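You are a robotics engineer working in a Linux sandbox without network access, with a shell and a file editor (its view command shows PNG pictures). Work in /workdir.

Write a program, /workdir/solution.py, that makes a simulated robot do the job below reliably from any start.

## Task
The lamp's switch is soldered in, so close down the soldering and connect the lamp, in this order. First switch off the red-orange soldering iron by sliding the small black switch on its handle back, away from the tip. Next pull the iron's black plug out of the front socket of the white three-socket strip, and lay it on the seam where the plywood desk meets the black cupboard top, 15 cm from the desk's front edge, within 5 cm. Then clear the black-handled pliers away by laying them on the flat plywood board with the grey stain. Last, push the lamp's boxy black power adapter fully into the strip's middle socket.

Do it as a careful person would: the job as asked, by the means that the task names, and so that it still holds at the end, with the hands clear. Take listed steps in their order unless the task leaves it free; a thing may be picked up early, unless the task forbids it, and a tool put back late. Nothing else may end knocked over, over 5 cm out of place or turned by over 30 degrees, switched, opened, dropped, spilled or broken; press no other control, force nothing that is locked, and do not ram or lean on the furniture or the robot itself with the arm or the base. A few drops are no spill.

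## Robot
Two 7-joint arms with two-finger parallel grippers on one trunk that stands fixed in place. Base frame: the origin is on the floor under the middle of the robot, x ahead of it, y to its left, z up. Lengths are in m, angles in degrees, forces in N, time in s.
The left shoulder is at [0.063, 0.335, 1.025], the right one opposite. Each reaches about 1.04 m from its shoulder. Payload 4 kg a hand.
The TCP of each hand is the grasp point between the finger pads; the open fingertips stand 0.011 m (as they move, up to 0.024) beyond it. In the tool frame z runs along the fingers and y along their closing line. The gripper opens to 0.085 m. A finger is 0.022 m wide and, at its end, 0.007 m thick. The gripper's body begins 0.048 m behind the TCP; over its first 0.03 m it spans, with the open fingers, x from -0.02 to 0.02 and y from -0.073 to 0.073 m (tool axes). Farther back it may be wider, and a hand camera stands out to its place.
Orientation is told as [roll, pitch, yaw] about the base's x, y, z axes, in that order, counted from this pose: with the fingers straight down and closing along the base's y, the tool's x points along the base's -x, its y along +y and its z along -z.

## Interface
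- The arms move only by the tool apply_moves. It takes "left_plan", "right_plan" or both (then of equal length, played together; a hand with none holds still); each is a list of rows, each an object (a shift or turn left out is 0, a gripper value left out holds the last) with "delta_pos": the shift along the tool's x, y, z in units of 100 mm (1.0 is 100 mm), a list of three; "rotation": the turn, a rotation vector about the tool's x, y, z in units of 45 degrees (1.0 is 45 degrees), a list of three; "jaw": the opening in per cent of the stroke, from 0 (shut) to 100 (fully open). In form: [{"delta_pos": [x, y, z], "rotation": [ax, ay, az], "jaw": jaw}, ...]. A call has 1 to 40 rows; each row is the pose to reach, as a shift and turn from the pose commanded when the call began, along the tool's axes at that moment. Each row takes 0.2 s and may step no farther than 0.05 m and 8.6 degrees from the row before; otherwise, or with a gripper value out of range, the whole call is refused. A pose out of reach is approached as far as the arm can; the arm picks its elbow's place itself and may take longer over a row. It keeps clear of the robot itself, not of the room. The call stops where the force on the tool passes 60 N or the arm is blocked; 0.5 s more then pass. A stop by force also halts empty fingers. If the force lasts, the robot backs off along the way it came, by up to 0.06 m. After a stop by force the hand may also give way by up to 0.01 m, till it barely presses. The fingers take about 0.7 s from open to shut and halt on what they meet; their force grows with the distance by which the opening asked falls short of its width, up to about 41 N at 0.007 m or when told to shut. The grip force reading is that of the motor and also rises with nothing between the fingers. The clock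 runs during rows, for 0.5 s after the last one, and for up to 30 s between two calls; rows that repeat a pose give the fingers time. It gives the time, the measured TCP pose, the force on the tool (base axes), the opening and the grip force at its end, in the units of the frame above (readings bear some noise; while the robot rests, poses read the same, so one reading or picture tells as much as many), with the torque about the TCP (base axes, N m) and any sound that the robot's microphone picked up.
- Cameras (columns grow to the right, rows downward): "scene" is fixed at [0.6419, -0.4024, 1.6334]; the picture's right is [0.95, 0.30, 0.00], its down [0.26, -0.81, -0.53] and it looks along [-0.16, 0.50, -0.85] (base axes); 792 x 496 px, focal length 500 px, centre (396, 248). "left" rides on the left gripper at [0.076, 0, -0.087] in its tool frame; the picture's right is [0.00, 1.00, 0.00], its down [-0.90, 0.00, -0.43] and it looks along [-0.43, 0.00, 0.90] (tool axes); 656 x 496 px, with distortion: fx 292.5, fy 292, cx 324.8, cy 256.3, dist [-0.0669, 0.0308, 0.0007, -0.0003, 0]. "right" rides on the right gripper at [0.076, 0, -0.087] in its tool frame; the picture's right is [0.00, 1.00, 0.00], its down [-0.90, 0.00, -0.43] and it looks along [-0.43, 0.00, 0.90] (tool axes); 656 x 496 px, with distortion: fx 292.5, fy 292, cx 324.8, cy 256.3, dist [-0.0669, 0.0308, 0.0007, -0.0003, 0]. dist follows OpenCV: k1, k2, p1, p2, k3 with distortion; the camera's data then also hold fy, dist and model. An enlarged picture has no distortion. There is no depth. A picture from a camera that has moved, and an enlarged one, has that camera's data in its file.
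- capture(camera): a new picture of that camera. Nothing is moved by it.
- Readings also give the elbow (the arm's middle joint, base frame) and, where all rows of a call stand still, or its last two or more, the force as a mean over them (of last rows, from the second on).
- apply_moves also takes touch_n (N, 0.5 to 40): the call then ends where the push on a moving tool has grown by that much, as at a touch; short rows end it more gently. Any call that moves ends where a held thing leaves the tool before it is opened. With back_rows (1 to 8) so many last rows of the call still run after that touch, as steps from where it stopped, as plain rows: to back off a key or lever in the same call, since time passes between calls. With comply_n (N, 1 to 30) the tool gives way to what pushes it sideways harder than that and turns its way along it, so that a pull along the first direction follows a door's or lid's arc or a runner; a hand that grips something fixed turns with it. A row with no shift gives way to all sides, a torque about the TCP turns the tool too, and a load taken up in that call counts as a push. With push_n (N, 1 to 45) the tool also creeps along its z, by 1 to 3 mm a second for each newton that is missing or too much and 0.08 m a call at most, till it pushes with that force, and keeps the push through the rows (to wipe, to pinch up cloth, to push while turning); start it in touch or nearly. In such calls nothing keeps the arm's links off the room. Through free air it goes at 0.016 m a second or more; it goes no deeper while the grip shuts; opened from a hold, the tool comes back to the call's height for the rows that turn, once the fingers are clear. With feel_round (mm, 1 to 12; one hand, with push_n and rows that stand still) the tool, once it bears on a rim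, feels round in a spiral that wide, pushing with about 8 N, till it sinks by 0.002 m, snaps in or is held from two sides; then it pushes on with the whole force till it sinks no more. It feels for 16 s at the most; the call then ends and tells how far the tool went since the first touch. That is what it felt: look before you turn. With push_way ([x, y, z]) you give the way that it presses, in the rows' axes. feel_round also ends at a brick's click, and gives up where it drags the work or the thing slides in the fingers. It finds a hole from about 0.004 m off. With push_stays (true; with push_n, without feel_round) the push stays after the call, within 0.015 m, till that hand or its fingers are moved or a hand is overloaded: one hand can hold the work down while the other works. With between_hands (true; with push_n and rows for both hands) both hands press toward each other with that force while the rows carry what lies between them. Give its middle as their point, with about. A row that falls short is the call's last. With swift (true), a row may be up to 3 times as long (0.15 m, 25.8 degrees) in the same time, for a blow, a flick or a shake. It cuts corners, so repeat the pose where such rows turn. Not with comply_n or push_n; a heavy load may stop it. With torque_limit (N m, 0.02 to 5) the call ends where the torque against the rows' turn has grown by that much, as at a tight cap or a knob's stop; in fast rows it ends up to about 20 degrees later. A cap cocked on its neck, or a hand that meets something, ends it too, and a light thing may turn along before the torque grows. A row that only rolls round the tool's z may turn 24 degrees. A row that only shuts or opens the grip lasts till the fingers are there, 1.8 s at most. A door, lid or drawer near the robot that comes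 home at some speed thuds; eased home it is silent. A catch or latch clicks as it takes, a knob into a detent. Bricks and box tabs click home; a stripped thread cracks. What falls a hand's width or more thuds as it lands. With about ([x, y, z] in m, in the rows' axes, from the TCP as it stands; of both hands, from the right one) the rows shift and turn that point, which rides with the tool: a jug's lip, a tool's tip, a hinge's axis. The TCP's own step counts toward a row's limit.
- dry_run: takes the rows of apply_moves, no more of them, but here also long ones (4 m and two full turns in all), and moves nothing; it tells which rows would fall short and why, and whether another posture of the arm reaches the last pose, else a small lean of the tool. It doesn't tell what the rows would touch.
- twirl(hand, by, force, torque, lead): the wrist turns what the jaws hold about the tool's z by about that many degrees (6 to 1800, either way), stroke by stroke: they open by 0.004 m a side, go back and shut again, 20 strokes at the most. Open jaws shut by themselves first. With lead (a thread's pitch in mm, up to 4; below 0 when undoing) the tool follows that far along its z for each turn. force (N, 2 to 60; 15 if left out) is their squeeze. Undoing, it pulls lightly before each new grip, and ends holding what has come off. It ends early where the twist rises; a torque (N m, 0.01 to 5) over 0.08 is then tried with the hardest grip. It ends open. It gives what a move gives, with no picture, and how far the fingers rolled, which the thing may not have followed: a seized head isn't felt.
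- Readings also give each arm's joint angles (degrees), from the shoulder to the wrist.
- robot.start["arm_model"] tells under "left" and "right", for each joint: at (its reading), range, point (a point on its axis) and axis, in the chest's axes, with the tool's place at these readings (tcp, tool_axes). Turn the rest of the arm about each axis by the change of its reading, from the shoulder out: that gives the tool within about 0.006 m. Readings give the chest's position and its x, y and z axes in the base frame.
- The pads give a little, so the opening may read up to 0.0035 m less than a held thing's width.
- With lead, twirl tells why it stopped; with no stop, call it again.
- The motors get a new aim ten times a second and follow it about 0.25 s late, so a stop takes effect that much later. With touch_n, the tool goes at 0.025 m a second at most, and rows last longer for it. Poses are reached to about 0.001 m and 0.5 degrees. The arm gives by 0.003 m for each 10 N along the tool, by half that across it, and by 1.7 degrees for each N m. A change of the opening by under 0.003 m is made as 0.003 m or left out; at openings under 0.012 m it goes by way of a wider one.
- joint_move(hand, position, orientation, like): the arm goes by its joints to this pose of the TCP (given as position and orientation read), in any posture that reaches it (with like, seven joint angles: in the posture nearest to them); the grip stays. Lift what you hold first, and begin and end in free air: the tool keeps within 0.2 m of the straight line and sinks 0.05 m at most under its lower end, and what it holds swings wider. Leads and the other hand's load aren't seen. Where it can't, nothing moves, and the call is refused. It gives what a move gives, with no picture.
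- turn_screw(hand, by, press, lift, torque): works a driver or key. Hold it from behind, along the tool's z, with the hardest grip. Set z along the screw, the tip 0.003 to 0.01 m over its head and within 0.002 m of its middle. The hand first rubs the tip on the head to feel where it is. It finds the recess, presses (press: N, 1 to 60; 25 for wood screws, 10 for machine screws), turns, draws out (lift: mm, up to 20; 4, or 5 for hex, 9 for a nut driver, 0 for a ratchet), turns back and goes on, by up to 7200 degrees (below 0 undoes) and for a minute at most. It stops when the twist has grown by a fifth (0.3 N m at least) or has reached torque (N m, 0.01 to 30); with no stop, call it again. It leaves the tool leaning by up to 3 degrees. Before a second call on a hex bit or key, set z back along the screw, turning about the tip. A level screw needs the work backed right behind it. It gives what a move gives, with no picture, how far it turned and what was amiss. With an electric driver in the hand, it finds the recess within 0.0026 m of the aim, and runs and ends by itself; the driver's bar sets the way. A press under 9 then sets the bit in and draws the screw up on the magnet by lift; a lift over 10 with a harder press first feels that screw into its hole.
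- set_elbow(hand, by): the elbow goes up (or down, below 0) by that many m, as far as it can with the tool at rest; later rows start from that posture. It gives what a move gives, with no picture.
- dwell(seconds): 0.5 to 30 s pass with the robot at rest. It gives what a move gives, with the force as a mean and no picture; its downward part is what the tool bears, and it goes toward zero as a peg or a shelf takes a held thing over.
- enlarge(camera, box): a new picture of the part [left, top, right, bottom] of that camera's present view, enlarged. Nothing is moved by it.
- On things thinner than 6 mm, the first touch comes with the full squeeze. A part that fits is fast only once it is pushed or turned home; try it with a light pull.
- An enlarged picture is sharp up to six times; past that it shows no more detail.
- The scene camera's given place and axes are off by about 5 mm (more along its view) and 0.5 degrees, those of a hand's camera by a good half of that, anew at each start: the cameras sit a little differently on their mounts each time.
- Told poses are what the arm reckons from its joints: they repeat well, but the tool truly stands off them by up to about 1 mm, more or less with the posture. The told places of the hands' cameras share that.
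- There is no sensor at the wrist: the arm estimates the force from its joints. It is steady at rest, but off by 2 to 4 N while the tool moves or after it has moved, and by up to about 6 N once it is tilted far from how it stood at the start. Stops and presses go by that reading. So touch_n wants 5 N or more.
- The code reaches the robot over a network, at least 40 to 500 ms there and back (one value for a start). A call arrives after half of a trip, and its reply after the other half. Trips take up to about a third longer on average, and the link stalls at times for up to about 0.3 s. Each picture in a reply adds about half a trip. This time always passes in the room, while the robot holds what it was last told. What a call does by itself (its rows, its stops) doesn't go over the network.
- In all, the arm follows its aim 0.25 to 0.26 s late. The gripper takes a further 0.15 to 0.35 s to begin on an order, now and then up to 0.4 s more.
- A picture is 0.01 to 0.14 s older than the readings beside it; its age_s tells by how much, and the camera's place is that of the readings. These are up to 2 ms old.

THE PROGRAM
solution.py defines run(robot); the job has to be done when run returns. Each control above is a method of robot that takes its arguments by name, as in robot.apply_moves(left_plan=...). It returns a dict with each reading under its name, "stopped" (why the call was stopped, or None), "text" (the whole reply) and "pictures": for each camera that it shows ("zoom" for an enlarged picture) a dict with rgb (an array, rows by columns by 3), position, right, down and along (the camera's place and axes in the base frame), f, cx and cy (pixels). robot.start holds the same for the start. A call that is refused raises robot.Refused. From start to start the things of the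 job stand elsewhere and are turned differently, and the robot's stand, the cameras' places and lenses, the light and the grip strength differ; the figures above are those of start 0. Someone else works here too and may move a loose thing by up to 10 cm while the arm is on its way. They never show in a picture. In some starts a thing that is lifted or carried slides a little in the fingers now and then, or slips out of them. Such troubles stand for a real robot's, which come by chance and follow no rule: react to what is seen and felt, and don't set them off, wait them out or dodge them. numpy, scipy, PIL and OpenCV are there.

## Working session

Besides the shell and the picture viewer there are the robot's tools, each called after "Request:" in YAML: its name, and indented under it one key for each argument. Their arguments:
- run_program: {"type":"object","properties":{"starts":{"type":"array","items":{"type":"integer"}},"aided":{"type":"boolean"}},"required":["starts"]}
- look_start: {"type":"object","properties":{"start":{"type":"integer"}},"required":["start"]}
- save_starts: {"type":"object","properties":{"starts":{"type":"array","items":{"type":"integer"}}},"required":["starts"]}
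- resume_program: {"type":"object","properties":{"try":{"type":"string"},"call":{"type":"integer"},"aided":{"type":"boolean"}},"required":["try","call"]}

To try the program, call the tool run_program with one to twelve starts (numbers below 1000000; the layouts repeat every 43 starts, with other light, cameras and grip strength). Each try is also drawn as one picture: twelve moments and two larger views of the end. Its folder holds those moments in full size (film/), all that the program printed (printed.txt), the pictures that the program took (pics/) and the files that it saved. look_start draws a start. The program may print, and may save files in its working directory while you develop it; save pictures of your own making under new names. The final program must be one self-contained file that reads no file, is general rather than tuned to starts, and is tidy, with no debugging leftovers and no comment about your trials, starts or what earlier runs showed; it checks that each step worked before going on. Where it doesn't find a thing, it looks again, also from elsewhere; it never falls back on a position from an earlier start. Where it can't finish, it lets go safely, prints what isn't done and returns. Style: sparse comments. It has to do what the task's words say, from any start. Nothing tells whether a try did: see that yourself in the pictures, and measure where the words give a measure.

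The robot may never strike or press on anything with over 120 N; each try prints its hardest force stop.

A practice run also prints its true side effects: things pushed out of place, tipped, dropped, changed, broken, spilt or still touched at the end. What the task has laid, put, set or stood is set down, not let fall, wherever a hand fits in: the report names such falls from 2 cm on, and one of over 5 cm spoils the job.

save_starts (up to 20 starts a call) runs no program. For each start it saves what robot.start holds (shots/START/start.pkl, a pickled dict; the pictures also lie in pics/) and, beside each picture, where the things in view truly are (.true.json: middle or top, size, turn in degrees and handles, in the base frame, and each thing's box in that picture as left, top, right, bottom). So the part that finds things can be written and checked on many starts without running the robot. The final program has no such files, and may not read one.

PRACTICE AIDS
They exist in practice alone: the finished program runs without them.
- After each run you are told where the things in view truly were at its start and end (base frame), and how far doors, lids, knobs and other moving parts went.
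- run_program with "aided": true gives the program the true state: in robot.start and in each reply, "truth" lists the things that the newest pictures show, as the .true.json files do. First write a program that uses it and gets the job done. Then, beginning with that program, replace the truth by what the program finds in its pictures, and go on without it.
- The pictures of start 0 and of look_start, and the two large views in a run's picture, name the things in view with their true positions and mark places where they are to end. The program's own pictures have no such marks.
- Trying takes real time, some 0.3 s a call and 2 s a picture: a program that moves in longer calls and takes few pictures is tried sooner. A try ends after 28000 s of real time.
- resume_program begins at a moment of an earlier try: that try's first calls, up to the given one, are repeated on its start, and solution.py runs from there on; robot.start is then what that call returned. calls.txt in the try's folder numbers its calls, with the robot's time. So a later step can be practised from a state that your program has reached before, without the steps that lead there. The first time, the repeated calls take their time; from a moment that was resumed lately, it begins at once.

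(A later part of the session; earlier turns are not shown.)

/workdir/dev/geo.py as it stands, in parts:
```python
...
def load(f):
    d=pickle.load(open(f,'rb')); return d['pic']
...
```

```bash
cd /workdir; mkdir -p src; cat > src/a_core.py <<'E'
"""Switch off and unplug the soldering iron, clear the pliers away, plug in the lamp."""
from types import SimpleNamespace

import cv2
import numpy as np
from scipy import ndimage, optimize
from scipy.spatial.transform import Rotation

UP = np.array([0.0, 0.0, 1.0])
TOOL_AT_ZERO = np.diag([-1.0, 1.0, -1.0])
CAMERA_PLACE = np.array([0.076, 0.0, -0.087])
CAMERA_AXES = np.array([[0.0, -0.9028, -0.4301], [1.0, 0.0, 0.0], [0.0, -0.4301, 0.9028]])
FINGER_SLOPE = 0.115  # image slope (down over along) from which the fingers hide the view
STROKE = 0.085
ARM_SPAN, WRIST_TO_TCP = 0.72, 0.31


class Failed(Exception):
    pass


# ---------------------------------------------------------------- geometry

def unit(v):
    return np.asarray(v, float) / np.linalg.norm(v)


def level(angle):
    return np.array([np.cos(np.radians(angle)), np.sin(np.radians(angle)), 0.0])


def bearing(v):
    return float(np.degrees(np.arctan2(v[1], v[0])))


def wrap(angle, period=360.0):
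    return (angle + period / 2) % period - period / 2


def at_height(p, z):
    return np.array([p[0], p[1], z])


def flat_distance(a, b):
    return float(np.hypot(a[0] - b[0], a[1] - b[1]))


def turn(rotvec):
    return Rotation.from_rotvec(rotvec, degrees=True).as_matrix()


def turn_between(a, b):
    return Rotation.from_matrix(a.T @ b).as_rotvec(degrees=True)


def tool_axes(heading, lean=0.0):
    """Camera on the side `heading`; the fingers lean toward that side (below 0: away from it)."""
    s, c = np.sin(np.radians(lean)), np.cos(np.radians(lean))
    x, z = level(heading) * c + UP * s, level(heading) * s - UP * c
    return np.column_stack([x, np.cross(z, x), z])


def tip_length(opening):
    return float(np.interp(opening, [0, 0.03, 0.045, 0.061, STROKE], [0.024, 0.0236, 0.0218, 0.0186, 0.011]))


def lowest_corner(axes, opening):
    """From the TCP to the middle of the fingertips' lowest edge."""
    side = 0.0 if abs(axes[2, 0]) < 0.02 else -np.sign(axes[2, 0])
    return axes @ [0.011 * side, 0.0, tip_length(opening)]


def viewpoint(target, distance, axes):
    """TCP place that puts the target in the middle of the picture's unhidden part."""
    ray = axes @ CAMERA_AXES @ unit([0.0, -0.31, 1.0])
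    return target - distance * ray - axes @ CAMERA_PLACE


# ---------------------------------------------------------------- pictures

class View:
    """A picture with its camera; `mount` corrects the told place of a hand camera."""

    def __init__(self, picture, mount=None):
        self.rgb = np.ascontiguousarray(picture["rgb"])
        self.grey = cv2.cvtColor(self.rgb, cv2.COLOR_RGB2GRAY).astype(np.float32)
        told = np.column_stack([picture[k] for k in ("right", "down", "along")])
        self.axes = Rotation.from_matrix(told).as_matrix()
        self.place = np.array(picture["position"], float)
        self.on_hand = mount is not None
        if self.on_hand:
            self.place = self.place + self.axes @ mount[:3]
            self.axes = self.axes @ turn(mount[3:])
        self.focal = np.array([picture["f"], picture.get("fy", picture["f"])], float)
        self.centre = np.array([picture["cx"], picture["cy"]], float)
        self.dist = np.array(picture.get("dist", np.zeros(5)), float)

    def slopes(self, points):
        local = (np.asarray(points, float) - self.place) @ self.axes
        return local[..., :2] / np.maximum(local[..., 2:], 1e-4)

    def project(self, points):
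        x, y = np.moveaxis(np.clip(self.slopes(points), -1.6, 1.6), -1, 0)
        k1, k2, p1, p2, k3 = self.dist
        r = x * x + y * y
        gain = 1 + r * (k1 + r * (k2 + r * k3))
        bent = [x * gain + 2 * p1 * x * y + p2 * (r + 2 * x * x), y * gain + 2 * p2 * x * y + p1 * (r + 2 * y * y)]
        return np.stack(bent, -1) * self.focal + self.centre - 0.5

    def sample(self, image, pixels):
        pixels = pixels.astype(np.float32)
        return cv2.remap(image, pixels[..., 0], pixels[..., 1], cv2.INTER_LINEAR, borderMode=cv2.BORDER_REPLICATE)

    def inside(self, pixels):
        return np.all((pixels >= 2) & (pixels <= np.array(self.grey.shape[::-1]) - 3), -1)

    def shift_to_height(self, point, z):
        """The point on the same line of sight at another height."""
        ray = point - self.place
        return self.place + ray * (z - self.place[2]) / ray[2]


class Plan:
    """A view redrawn from above on a level plane; columns run along `angle`, rows to the left of it."""

    def __init__(self, view, middle, size, step, angle=0.0):
        self.view, self.step = view, step
        self.basis = np.array([level(angle), level(angle + 90)])
        count = np.round(np.broadcast_to(size, 2) / step).astype(int)
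        self.corner = np.asarray(middle, float) - (count - 1) / 2 * step @ self.basis
        self.points = self.world(np.stack(np.meshgrid(*map(np.arange, count)), -1))
        pixels = view.project(self.points)
        self.seen = view.inside(pixels)
        if view.on_hand:
            self.seen &= view.slopes(self.points)[..., 1] < FINGER_SLOPE
        shrink = step * view.focal[0] / np.linalg.norm(middle - view.place)
        source = view.rgb.astype(np.float32)
        if shrink > 1.3:
            source = cv2.GaussianBlur(source, (0, 0), 0.4 * shrink)
        self.rgb = view.sample(source, pixels)
        self.grey = self.rgb.mean(2)

    def world(self, pixels):
        return self.corner + np.asarray(pixels, float) * self.step @ self.basis

    def pixel(self, points):
        return (np.asarray(points, float) - self.corner) @ self.basis.T / self.step

    def blur(self, image, sigma):
        return cv2.GaussianBlur(image.astype(np.float32), (0, 0), sigma / self.step)

    def morph(self, image, operation, width):
        n = int(width / self.step) // 2 * 2 + 1
        kernel = cv2.getStructuringElement(cv2.MORPH_ELLIPSE, (n, n))
        if image.dtype == bool:
            return cv2.morphologyEx(image.astype(np.uint8), operation, kernel) > 0
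        return cv2.morphologyEx(image, operation, kernel)

    def blobs(self, mask, least_area):
        """Connected parts of a mask, each with its smallest enclosing rectangle."""
        count, labels, stats, middles = cv2.connectedComponentsWithStats(mask.astype(np.uint8))
        found = []
        for i in range(1, count):
            area = stats[i, cv2.CC_STAT_AREA] * self.step ** 2
            if area < least_area:
                continue
            part = labels == i
            corners = self.world(cv2.boxPoints(cv2.minAreaRect(cv2.findNonZero(part.astype(np.uint8)))))
            short, long = sorted([corners[1] - corners[0], corners[2] - corners[1]], key=np.linalg.norm)
            found.append(SimpleNamespace(
                mask=part, area=area, centroid=self.world(middles[i]), middle=corners.mean(0), angle=bearing(long),
                length=np.linalg.norm(long) + self.step, width=np.linalg.norm(short) + self.step))
        return found
E
cat > src/c_arm.py <<'E'


# ---------------------------------------------------------------- arms

class Arm:
    """One arm and its camera. `place` and `axes` follow the pose that is commanded."""

    def __init__(self, robot, name, readings):
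        self.robot, self.name, self.readings = robot, name, readings
        self.side = 1 if name == "left" else -1
        self.shoulder = np.array(readings["arm_model"][name]["point"][1]) + readings["chest position"]
        self.mount = np.zeros(6)
        self.place, self.axes = self.pose()

    def read(self, key):
        return np.array(self.readings[f"{self.name}_{key}"], float)

    def pose(self):
        angles = Rotation.from_euler("xyz", self.read("orientation"), degrees=True)
        return self.read("position"), angles.as_matrix() @ TOOL_AT_ZERO

    def width(self):
        return float(self.read("grip_width"))

    def call(self, control, **arguments):
        reply = getattr(self.robot, control)(**arguments)
        self.readings.update(reply)
        return reply

    def reaches(self, place, axes):
        return np.linalg.norm(place - WRIST_TO_TCP * axes[:, 2] - self.shoulder) < ARM_SPAN

    def is_at(self, place, axes, slack=1.0):
        now, now_axes = self.pose()
        return (np.linalg.norm(now - place) < 0.002 * slack
                and np.linalg.norm(turn_between(now_axes, axes)) < 1.3 * slack)

    def play(self, place, axes=None, opening=None, speed=0.18, spin=38.0, rest=1, **options):
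        """Commands a straight line to a pose; returns why it was stopped, or None."""
        axes = self.axes if axes is None else axes
        while True:
            shift, swing = self.axes.T @ (place - self.place), turn_between(self.axes, axes)
            needed = int(np.ceil(max(1, np.linalg.norm(shift) / speed / 0.2, np.linalg.norm(swing) / spin / 0.2)))
            count = min(needed, 40 - rest)
            shares = [i / needed for i in range(1, count + 1)] + [count / needed] * rest
            rows = [{"delta_pos": (shift * s / 0.1).tolist(), "rotation": (swing * s / 45).tolist()} for s in shares]
            if opening is not None:
                rows[0]["jaw"] = float(np.clip(100 * opening / STROKE, 0, 100))
            stopped = self.call("apply_moves", **{f"{self.name}_plan": rows}, **options)["stopped"]
            if stopped and "row's line" in stopped and np.linalg.norm(swing) < 0.1 and shift.any():
                way = unit(place - self.place)
                self.place = self.place + way * (way @ (self.pose()[0] - self.place))
            elif stopped:
                self.place, self.axes = self.pose()
            else:
                self.place = self.place + self.axes @ shift * shares[-1]
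                self.axes = self.axes @ turn(swing * shares[-1])
            if stopped or count == needed:
                return stopped

    def move(self, place, axes=None, opening=None, **pace):
        """A move through free air; tells whether the hand got there."""
        axes = self.axes if axes is None else axes
        for _ in range(2):
            stopped = self.play(place, axes, opening, **pace)
            if not stopped and self.is_at(place, axes):
                return True
            self.place, self.axes = self.pose()
            if stopped and "left the tool" not in stopped:
                break
        return self.is_at(place, axes, 2.0)

    def shift(self, by, **pace):
        return self.move(self.place + by, **pace)

    def touch(self, place, force=6.0, speed=0.012):
        """Moves until the push has grown by `force`; tells whether it met something."""
        return self.play(place, speed=speed, rest=0, touch_n=force) is not None

    def grip(self, opening):
        for _ in range(3):
            if not self.play(self.place, opening=opening, rest=0):
                break
        return self.width()

    def swing_to(self, place, axes):
        """Goes by the joints into the elbow-up posture that faces the place."""
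        facing = bearing(place - self.shoulder)
        roll = wrap(bearing(axes[:, 0]) - facing)
        like = [-self.side * facing, 25, 0, 85, 0, 70, -self.side * roll]
        angles = Rotation.from_matrix(axes @ TOOL_AT_ZERO).as_euler("xyz", degrees=True)
        try:
            self.call("joint_move", hand=self.name, position=place.tolist(), orientation=angles.tolist(), like=like)
        except self.robot.Refused:
            return False
        self.place, self.axes = self.pose()
        return self.is_at(place, axes, 3.0)

    def picture(self):
        return View(self.call("capture", camera=self.name)["pictures"][self.name], self.mount)

    def zoom(self, target, radius):
        """An enlarged picture of everything within `radius` of the target."""
        place, axes = self.pose()
        local = (target - place - axes @ CAMERA_PLACE) @ axes @ CAMERA_AXES
        lens = self.readings["lenses"][self.name]
        half = max(lens["f"] * radius / local[2], 42) * np.array([1.32, 1.0])
        middle = lens["f"] * local[:2] / local[2] + [lens["cx"], lens["cy"]]
        size = np.array(lens["rgb"].shape[1::-1])
        half = np.minimum(half, size / 2)
        middle = np.clip(middle, half, size - half)
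        box = [int(v) for v in np.r_[middle - half, middle + half]]
        return View(self.call("enlarge", camera=self.name, box=box)["pictures"]["zoom"], self.mount)
E
cat > dev/lib.py <<'E'
import sys,pickle,glob,json,os
src=''.join(open(f).read() for f in sorted(glob.glob('/workdir/src/[ab]_*.py')))
exec(compile(src,'src','exec'),globals())
def lp(f): return pickle.load(open(f,'rb'))
def show(ims,n=2,out='/workdir/dev/m1.png',size=None):
    t=[]
    for im in ims:
        im=np.asarray(im)
        if im.dtype==bool: im=im*255
        im=np.clip(im,0,255).astype(np.uint8)
        if im.ndim==2: im=np.dstack([im]*3)
        if size: 
            sc=min(size[0]/im.shape[1],size[1]/im.shape[0]); im=cv2.resize(im,None,fx=sc,fy=sc,interpolation=cv2.INTER_AREA if sc<1 else cv2.INTER_LINEAR)
        t.append(im)
    H=max(i.shape[0] for i in t)+3; W=max(i.shape[1] for i in t)+3
    c=np.zeros((H*((len(t)+n-1)//n),W*n,3),np.uint8)
    for k,im in enumerate(t): c[k//n*H:k//n*H+im.shape[0],k%n*W:k%n*W+im.shape[1]]=im
    cv2.imwrite(out,c[:,:,::-1])
def label(im,s):
    im=np.ascontiguousarray(np.clip(im,0,255).astype(np.uint8))
    if im.ndim==2: im=np.dstack([im]*3).copy()
    cv2.putText(im,str(s),(4,18),0,0.6,(255,0,255),2); return im
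E
python3 - <<'E'
import sys; sys.path.insert(0,'/workdir/dev')
from lib import *
v=View(lp('/workdir/runs/003_start0/pi0.pkl')['pic'],np.zeros(6))
v2=View(lp('/workdir/runs/003_start0/pi0z.pkl')['pic'],np.zeros(6))
ims=[]
for vv in (v,v2):
    pl=Plan(vv,np.array([0.6075,-0.2201,0.7555])-level(8)*0.04,(0.2,0.22),0.00025,8)
    im=pl.rgb.copy()
    for a in np.arange(-0.13,0.06,0.01):
        u=int(round(pl.pixel(np.array([0.6075,-0.2201,0.7555])+level(8)*a)[0])); cv2.line(im,(u,0),(u,im.shape[0]),(0,255,255) if abs(a)<1e-6 else (0,90,200),1)
    for a in np.arange(-0.1,0.11,0.01):
        u=int(round(pl.pixel(np.array([0.6075,-0.2201,0.7555])+level(98)*a)[1])); cv2.line(im,(0,u),(im.shape[1],u),(0,255,255) if abs(a)<1e-6 else (0,90,200),1)
    ims.append(im)
show(ims)
E
```

```text
(no output)
```

View /workdir/dev/m1.png

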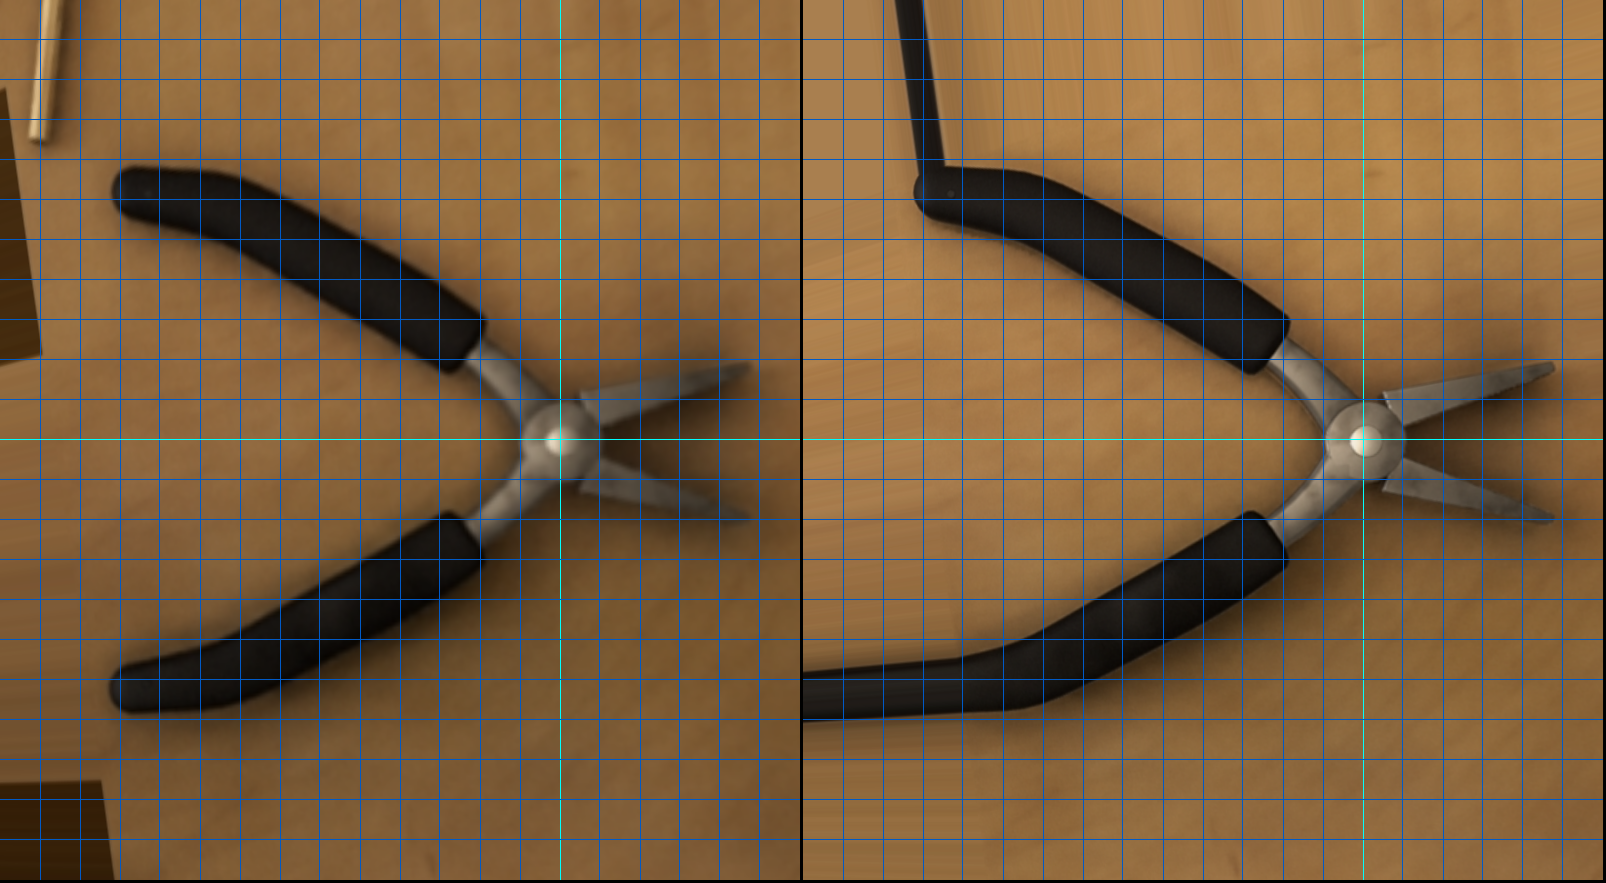

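```bash
cd /workdir && ls -R src dev | head -80 && cat src/a_core.py
```

```text
dev:
base.py
ex1.py
ex2.py
ex3.py
ex4.py
ex5.py
ex6.py
ex7.py
geo.py
grid.py
lib.py
m1.png
m2.png
mont.py
tab.py

src:
a_core.py
c_arm.py
"""Switch off and unplug the soldering iron, clear the pliers away, plug in the lamp."""
from types import SimpleNamespace

import cv2
import numpy as np
from scipy import ndimage, optimize
from scipy.spatial.transform import Rotation

UP = np.array([0.0, 0.0, 1.0])
TOOL_AT_ZERO = np.diag([-1.0, 1.0, -1.0])
CAMERA_PLACE = np.array([0.076, 0.0, -0.087])
CAMERA_AXES = np.array([[0.0, -0.9028, -0.4301], [1.0, 0.0, 0.0], [0.0, -0.4301, 0.9028]])
FINGER_SLOPE = 0.115  # image slope (down over along) from which the fingers hide the view
STROKE = 0.085
ARM_SPAN, WRIST_TO_TCP = 0.72, 0.31


class Failed(Exception):
    pass


# ---------------------------------------------------------------- geometry

def unit(v):
    return np.asarray(v, float) / np.linalg.norm(v)


def level(angle):
    return np.array([np.cos(np.radians(angle)), np.sin(np.radians(angle)), 0.0])


def bearing(v):
    return float(np.degrees(np.arctan2(v[1], v[0])))


def wrap(angle, period=360.0):
    return (angle + period / 2) % period - period / 2


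def at_height(p, z):
    return np.array([p[0], p[1], z])


def flat_distance(a, b):
    return float(np.hypot(a[0] - b[0], a[1] - b[1]))


def turn(rotvec):
    return Rotation.from_rotvec(rotvec, degrees=True).as_matrix()


def turn_between(a, b):
    return Rotation.from_matrix(a.T @ b).as_rotvec(degrees=True)


def tool_axes(heading, lean=0.0):
    """Camera on the side `heading`; the fingers lean toward that side (below 0: away from it)."""
    s, c = np.sin(np.radians(lean)), np.cos(np.radians(lean))
    x, z = level(heading) * c + UP * s, level(heading) * s - UP * c
    return np.column_stack([x, np.cross(z, x), z])


def tip_length(opening):
    return float(np.interp(opening, [0, 0.03, 0.045, 0.061, STROKE], [0.024, 0.0236, 0.0218, 0.0186, 0.011]))


def lowest_corner(axes, opening):
    """From the TCP to the middle of the fingertips' lowest edge."""
    side = 0.0 if abs(axes[2, 0]) < 0.02 else -np.sign(axes[2, 0])
    return axes @ [0.011 * side, 0.0, tip_length(opening)]


def viewpoint(target, distance, axes):
    """TCP place that puts the target in the middle of the picture's unhidden part."""
    ray = axes @ CAMERA_AXES @ unit([0.0, -0.31, 1.0])
    return target - distance * ray - axes @ CAMERA_PLACE


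# ---------------------------------------------------------------- pictures

class View:
    """A picture with its camera; `mount` corrects the told place of a hand camera."""

    def __init__(self, picture, mount=None):
        self.rgb = np.ascontiguousarray(picture["rgb"])
        self.grey = cv2.cvtColor(self.rgb, cv2.COLOR_RGB2GRAY).astype(np.float32)
        told = np.column_stack([picture[k] for k in ("right", "down", "along")])
        self.axes = Rotation.from_matrix(told).as_matrix()
        self.place = np.array(picture["position"], float)
        self.on_hand = mount is not None
        if self.on_hand:
            self.place = self.place + self.axes @ mount[:3]
            self.axes = self.axes @ turn(mount[3:])
        self.focal = np.array([picture["f"], picture.get("fy", picture["f"])], float)
        self.centre = np.array([picture["cx"], picture["cy"]], float)
        self.dist = np.array(picture.get("dist", np.zeros(5)), float)

    def slopes(self, points):
        local = (np.asarray(points, float) - self.place) @ self.axes
        return local[..., :2] / np.maximum(local[..., 2:], 1e-4)

    def project(self, points):
        x, y = np.moveaxis(np.clip(self.slopes(points), -1.6, 1.6), -1, 0)
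        k1, k2, p1, p2, k3 = self.dist
        r = x * x + y * y
        gain = 1 + r * (k1 + r * (k2 + r * k3))
        bent = [x * gain + 2 * p1 * x * y + p2 * (r + 2 * x * x), y * gain + 2 * p2 * x * y + p1 * (r + 2 * y * y)]
        return np.stack(bent, -1) * self.focal + self.centre - 0.5

    def sample(self, image, pixels):
        pixels = pixels.astype(np.float32)
        return cv2.remap(image, pixels[..., 0], pixels[..., 1], cv2.INTER_LINEAR, borderMode=cv2.BORDER_REPLICATE)

    def inside(self, pixels):
        return np.all((pixels >= 2) & (pixels <= np.array(self.grey.shape[::-1]) - 3), -1)

    def shift_to_height(self, point, z):
        """The point on the same line of sight at another height."""
        ray = point - self.place
        return self.place + ray * (z - self.place[2]) / ray[2]


class Plan:
    """A view redrawn from above on a level plane; columns run along `angle`, rows to the left of it."""

    def __init__(self, view, middle, size, step, angle=0.0):
        self.view, self.step = view, step
        self.basis = np.array([level(angle), level(angle + 90)])
        count = np.round(np.broadcast_to(size, 2) / step).astype(int)
        self.corner = np.asarray(middle, float) - (count - 1) / 2 * step @ self.basis
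        self.points = self.world(np.stack(np.meshgrid(*map(np.arange, count)), -1))
        pixels = view.project(self.points)
        self.seen = view.inside(pixels)
        if view.on_hand:
            self.seen &= view.slopes(self.points)[..., 1] < FINGER_SLOPE
        shrink = step * view.focal[0] / np.linalg.norm(middle - view.place)
        source = view.rgb.astype(np.float32)
        if shrink > 1.3:
            source = cv2.GaussianBlur(source, (0, 0), 0.4 * shrink)
        self.rgb = view.sample(source, pixels)
        self.grey = self.rgb.mean(2)

    def world(self, pixels):
        return self.corner + np.asarray(pixels, float) * self.step @ self.basis

    def pixel(self, points):
        return (np.asarray(points, float) - self.corner) @ self.basis.T / self.step

    def blur(self, image, sigma):
        return cv2.GaussianBlur(image.astype(np.float32), (0, 0), sigma / self.step)

    def morph(self, image, operation, width):
        n = int(width / self.step) // 2 * 2 + 1
        kernel = cv2.getStructuringElement(cv2.MORPH_ELLIPSE, (n, n))
        if image.dtype == bool:
            return cv2.morphologyEx(image.astype(np.uint8), operation, kernel) > 0
        return cv2.morphologyEx(image, operation, kernel)

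    def blobs(self, mask, least_area):
        """Connected parts of a mask, each with its smallest enclosing rectangle."""
        count, labels, stats, middles = cv2.connectedComponentsWithStats(mask.astype(np.uint8))
        found = []
        for i in range(1, count):
            area = stats[i, cv2.CC_STAT_AREA] * self.step ** 2
            if area < least_area:
                continue
            part = labels == i
            corners = self.world(cv2.boxPoints(cv2.minAreaRect(cv2.findNonZero(part.astype(np.uint8)))))
            short, long = sorted([corners[1] - corners[0], corners[2] - corners[1]], key=np.linalg.norm)
            found.append(SimpleNamespace(
                mask=part, area=area, centroid=self.world(middles[i]), middle=corners.mean(0), angle=bearing(long),
                length=np.linalg.norm(long) + self.step, width=np.linalg.norm(short) + self.step))
        return found
```

```bash
cd /workdir && cat src/c_arm.py && cat dev/lib.py && cat dev/base.py && ls runs runs/*
```

```text
# ---------------------------------------------------------------- arms

class Arm:
    """One arm and its camera. `place` and `axes` follow the pose that is commanded."""

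    def __init__(self, robot, name, readings):
        self.robot, self.name, self.readings = robot, name, readings
        self.side = 1 if name == "left" else -1
        self.shoulder = np.array(readings["arm_model"][name]["point"][1]) + readings["chest position"]
        self.mount = np.zeros(6)
        self.place, self.axes = self.pose()

    def read(self, key):
        return np.array(self.readings[f"{self.name}_{key}"], float)

    def pose(self):
        angles = Rotation.from_euler("xyz", self.read("orientation"), degrees=True)
        return self.read("position"), angles.as_matrix() @ TOOL_AT_ZERO

    def width(self):
        return float(self.read("grip_width"))

    def call(self, control, **arguments):
        reply = getattr(self.robot, control)(**arguments)
        self.readings.update(reply)
        return reply

    def reaches(self, place, axes):
        return np.linalg.norm(place - WRIST_TO_TCP * axes[:, 2] - self.shoulder) < ARM_SPAN

    def is_at(self, place, axes, slack=1.0):
        now, now_axes = self.pose()
        return (np.linalg.norm(now - place) < 0.002 * slack
                and np.linalg.norm(turn_between(now_axes, axes)) < 1.3 * slack)

    def play(self, place, axes=None, opening=None, speed=0.18, spin=38.0, rest=1, **options):
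        """Commands a straight line to a pose; returns why it was stopped, or None."""
        axes = self.axes if axes is None else axes
        while True:
            shift, swing = self.axes.T @ (place - self.place), turn_between(self.axes, axes)
            needed = int(np.ceil(max(1, np.linalg.norm(shift) / speed / 0.2, np.linalg.norm(swing) / spin / 0.2)))
            count = min(needed, 40 - rest)
            shares = [i / needed for i in range(1, count + 1)] + [count / needed] * rest
            rows = [{"delta_pos": (shift * s / 0.1).tolist(), "rotation": (swing * s / 45).tolist()} for s in shares]
            if opening is not None:
                rows[0]["jaw"] = float(np.clip(100 * opening / STROKE, 0, 100))
            stopped = self.call("apply_moves", **{f"{self.name}_plan": rows}, **options)["stopped"]
            if stopped and "row's line" in stopped and np.linalg.norm(swing) < 0.1 and shift.any():
                way = unit(place - self.place)
                self.place = self.place + way * (way @ (self.pose()[0] - self.place))
            elif stopped:
                self.place, self.axes = self.pose()
            else:
                self.place = self.place + self.axes @ shift * shares[-1]
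                self.axes = self.axes @ turn(swing * shares[-1])
            if stopped or count == needed:
                return stopped

    def move(self, place, axes=None, opening=None, **pace):
        """A move through free air; tells whether the hand got there."""
        axes = self.axes if axes is None else axes
        for _ in range(2):
            stopped = self.play(place, axes, opening, **pace)
            if not stopped and self.is_at(place, axes):
                return True
            self.place, self.axes = self.pose()
            if stopped and "left the tool" not in stopped:
                break
        return self.is_at(place, axes, 2.0)

    def shift(self, by, **pace):
        return self.move(self.place + by, **pace)

    def touch(self, place, force=6.0, speed=0.012):
        """Moves until the push has grown by `force`; tells whether it met something."""
        return self.play(place, speed=speed, rest=0, touch_n=force) is not None

    def grip(self, opening):
        for _ in range(3):
            if not self.play(self.place, opening=opening, rest=0):
                break
        return self.width()

    def swing_to(self, place, axes):
        """Goes by the joints into the elbow-up posture that faces the place."""
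        facing = bearing(place - self.shoulder)
        roll = wrap(bearing(axes[:, 0]) - facing)
        like = [-self.side * facing, 25, 0, 85, 0, 70, -self.side * roll]
        angles = Rotation.from_matrix(axes @ TOOL_AT_ZERO).as_euler("xyz", degrees=True)
        try:
            self.call("joint_move", hand=self.name, position=place.tolist(), orientation=angles.tolist(), like=like)
        except self.robot.Refused:
            return False
        self.place, self.axes = self.pose()
        return self.is_at(place, axes, 3.0)

    def picture(self):
        return View(self.call("capture", camera=self.name)["pictures"][self.name], self.mount)

    def zoom(self, target, radius):
        """An enlarged picture of everything within `radius` of the target."""
        place, axes = self.pose()
        local = (target - place - axes @ CAMERA_PLACE) @ axes @ CAMERA_AXES
        lens = self.readings["lenses"][self.name]
        half = max(lens["f"] * radius / local[2], 42) * np.array([1.32, 1.0])
        middle = lens["f"] * local[:2] / local[2] + [lens["cx"], lens["cy"]]
        size = np.array(lens["rgb"].shape[1::-1])
        half = np.minimum(half, size / 2)
        middle = np.clip(middle, half, size - half)
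        box = [int(v) for v in np.r_[middle - half, middle + half]]
        return View(self.call("enlarge", camera=self.name, box=box)["pictures"]["zoom"], self.mount)
import sys,pickle,glob,json,os
src=''.join(open(f).read() for f in sorted(glob.glob('/workdir/src/[ab]_*.py')))
exec(compile(src,'src','exec'),globals())
def lp(f): return pickle.load(open(f,'rb'))
def show(ims,n=2,out='/workdir/dev/m1.png',size=None):
    t=[]
    for im in ims:
        im=np.asarray(im)
        if im.dtype==bool: im=im*255
        im=np.clip(im,0,255).astype(np.uint8)
        if im.ndim==2: im=np.dstack([im]*3)
        if size: 
            sc=min(size[0]/im.shape[1],size[1]/im.shape[0]); im=cv2.resize(im,None,fx=sc,fy=sc,interpolation=cv2.INTER_AREA if sc<1 else cv2.INTER_LINEAR)
        t.append(im)
    H=max(i.shape[0] for i in t)+3; W=max(i.shape[1] for i in t)+3
    c=np.zeros((H*((len(t)+n-1)//n),W*n,3),np.uint8)
    for k,im in enumerate(t): c[k//n*H:k//n*H+im.shape[0],k%n*W:k%n*W+im.shape[1]]=im
    cv2.imwrite(out,c[:,:,::-1])
def label(im,s):
    im=np.ascontiguousarray(np.clip(im,0,255).astype(np.uint8))
    if im.ndim==2: im=np.dstack([im]*3).copy()
    cv2.putText(im,str(s),(4,18),0,0.6,(255,0,255),2); return im
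import numpy as np, cv2, pickle
from scipy.spatial.transform import Rotation as Rot
R0 = np.diag([-1.0, 1.0, -1.0])
def rpy(r, p, y):
    return Rot.from_euler('xyz', [r, p, y], degrees=True).as_matrix() @ R0
def to_rpy(R):
    return Rot.from_matrix(R @ R0).as_euler('xyz', degrees=True)
class Bot:
    def __init__(s, robot):
        s.r = robot; s.last = dict(robot.start); s.n = 0
    def upd(s, o):
        s.last.update(o); return o
    def pose(s, h):
        return np.array(s.last[h + '_position'], float), rpy(*s.last[h + '_orientation'])
    def rows(s, h, p, R=None, jaw=None, step=0.04, turn=8.0):
        p0, Rc = s.pose(h)
        R = Rc if R is None else R
        d = Rc.T @ (np.array(p) - p0); w = Rot.from_matrix(Rc.T @ R).as_rotvec(degrees=True)
        n = int(max(1, np.ceil(np.linalg.norm(d) / step), np.ceil(np.linalg.norm(w) / turn)))
        out = []
        for i in range(1, n + 1):
            row = {'delta_pos': list(map(float, d * i / n / 0.1)), 'rotation': list(map(float, w * i / n / 45))}
            if jaw is not None: row['jaw'] = jaw
            out.append(row)
        return out
    def move(s, h, p, R=None, jaw=None, step=0.04, turn=8.0, hold=1, **kw):
        rows = s.rows(h, p, R, jaw, step, turn)
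        rows += [rows[-1]] * hold
        o = s.upd(s.r.apply_moves(**{h + '_plan': rows}, **kw))
        print(h, 'to', np.round(p, 4), '->', o[h + '_position'], o[h + '_orientation'], 'F', o[h + '_force'], 'w', o[h + '_grip_width'], o['stopped'], list(o['pictures']))
        return o
    def jaw(s, h, j, n=1):
        o = s.upd(s.r.apply_moves(**{h + '_plan': [{'jaw': j}] * n}))
        print(h, 'jaw', j, o[h + '_grip_width'], o[h + '_grip_force'], o[h + '_force'], o['stopped'])
        return o
    def save(s, name, pic, extra=None):
        pickle.dump(dict(pic=pic, state={k: v for k, v in s.last.items() if k not in ('pictures',)}, extra=extra), open(f'{name}.pkl', 'wb'))
        cv2.imwrite(f'{name}.png', np.ascontiguousarray(pic['rgb'][:, :, ::-1]))
    def cap(s, cam, name=None):
        o = s.upd(s.r.capture(camera=cam)); pic = o['pictures'][cam]
        if name: s.save(name, pic)
        return pic
    def zoom(s, cam, pic, P, half, name=None):
        c = np.array(P) - pic['position']
        x = c @ pic['right'] / (c @ pic['along']); y = c @ pic['down'] / (c @ pic['along'])
        u, v = pic['cx'] + pic['f'] * x, pic['cy'] + pic['f'] * y
        o = s.upd(s.r.enlarge(camera=cam, box=[int(u - half), int(v - half * .75), int(u + half), int(v + half * .75)]))
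        z = o['pictures']['zoom']
        if name: s.save(name, z)
        return z
def look_pose(P, dist, R, off=0.0):
    along = R @ np.array([-0.43, 0, 0.903]); down = R @ np.array([-0.903, 0, -0.43])
    cam = np.array(P) - dist * (along + off * down) / np.hypot(1, off)
    return cam - R @ np.array([0.076, 0, -0.087])
UP = np.array([0, 0, 1.0])
def unit(v):
    v = np.array(v, float); return v / np.linalg.norm(v)
def frame(z, x):
    z = unit(z); x = unit(np.array(x) - z * (z @ np.array(x))); return np.column_stack([x, np.cross(z, x), z])
def hdir(a):
    return np.array([np.cos(np.radians(a)), np.sin(np.radians(a)), 0])
def sc(a): return np.sin(np.radians(a)), np.cos(np.radians(a))
def truth(b, name):
    for t in b.last['truth']:
        if t['name'] == name: return t
def scene_zoom(b, P, half, name):
    return b.zoom('scene', b.r.start['pictures']['scene'] if 'scene' in b.r.start['pictures'] else b.cap('scene'), P, half, name)
runs:
003_start0
004_start0
005_start0
006_start0
007_start0
008_start0
010_start0

runs/003_start0:
ad0.pkl
ad0.png
ad0z.pkl
ad0z.png
ad1.pkl
ad1.png
ad1z.pkl
ad1z.png
ad2.pkl
ad2.png
ad2z.pkl
ad2z.png
ad3.pkl
ad3.png
ad3z.pkl
ad3z.png
calls.txt
film
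film.png
ir0.pkl
ir0.png
ir0z.pkl
ir0z.png
ir1.pkl
ir1.png
ir1z.pkl
ir1z.png
pi0.pkl
pi0.png
pi0z.pkl
pi0z.png
pics
pl0.pkl
pl0.png
pl0z.pkl
pl0z.png
printed.txt
so0.pkl
so0.png
so0z.pkl
so0z.png
solution.py

runs/004_start0:
calls.txt
film
film.png
l1.pkl
l1.png
l1z.pkl
l1z.png
l2.pkl
l2.png
l3.pkl
l3.png
l4.pkl
l4.png
pics
printed.txt
r1.pkl
r1.png
r1z.pkl
r1z.png
r2.pkl
r2.png
r2z.pkl
r2z.png
r3z.pkl
r3z.png
r4.pkl
r4.png
r4z.pkl
r4z.png
s1.pkl
s1.png
s2.pkl
s2.png
solution.py

runs/005_start0:
calls.txt
film
film.png
p0.pkl
p0.png
p1.pkl
p1.png
p2.pkl
p2.png
p3.pkl
p3.png
pics
printed.txt
s1.pkl
s1.png
s2.pkl
s2.png
s3.pkl
s3.png
solution.py

runs/006_start0:
a0.pkl
a0.png
a1.pkl
a1.png
a1z.pkl
a1z.png
a2.pkl
a2.png
a2z.pkl
a2z.png
calls.txt
film
film.png
pics
printed.txt
r0.pkl
r0.png
r0z.pkl
r0z.png
r1.pkl
r1.png
r1z.pkl
r1z.png
s1.pkl
s1.png
s2.pkl
s2.png
s3.pkl
s3.png
s4.pkl
s4.png
solution.py

runs/007_start0:
calls.txt
film
film.png
i0.pkl
i0.png
i1.pkl
i1.png
i2.pkl
i2.png
i3.pkl
i3.png
i4.pkl
i4.png
i5.pkl
i5.png
i6.pkl
i6.png
i7.pkl
i7.png
i8.pkl
i8.png
i9.pkl
i9.png
pics
printed.txt
solution.py

runs/008_start0:
calls.txt
film
film.png
i0.pkl
i0.png
i1.pkl
i1.png
i10.pkl
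i10.png
i11.pkl
i11.png
i12.pkl
i12.png
i13.pkl
i13.png
i2.pkl
i2.png
i3.pkl
i3.png
i4.pkl
i4.png
i5.pkl
i5.png
i6.pkl
i6.png
i7.pkl
i7.png
i8.pkl
i8.png
i9.pkl
i9.png
j0.pkl
j0.png
j1.pkl
j1.png
k0.pkl
k0.png
k1.pkl
k1.png
k2.pkl
k2.png
k3.pkl
k3.png
k4.pkl
k4.png
k5.pkl
k5.png
k6.pkl
k6.png
k7.pkl
k7.png
k8.pkl
k8.png
k9.pkl
k9.png
pics
printed.txt
s4.pkl
s4.png
solution.py

runs/010_start0:
calls.txt
film
film.png
p0.pkl
p0.png
p1_0.pkl
p1_0.png
p1_40.pkl
p1_40.png
p1_50.pkl
p1_50.png
p1_60.pkl
p1_60.png
p2.pkl
p2.png
p3.pkl
p3.png
p4.pkl
p4.png
p5.pkl
p5.png
pics
printed.txt
s3.pkl
s3.png
s4.pkl
s4.png
solution.py
```

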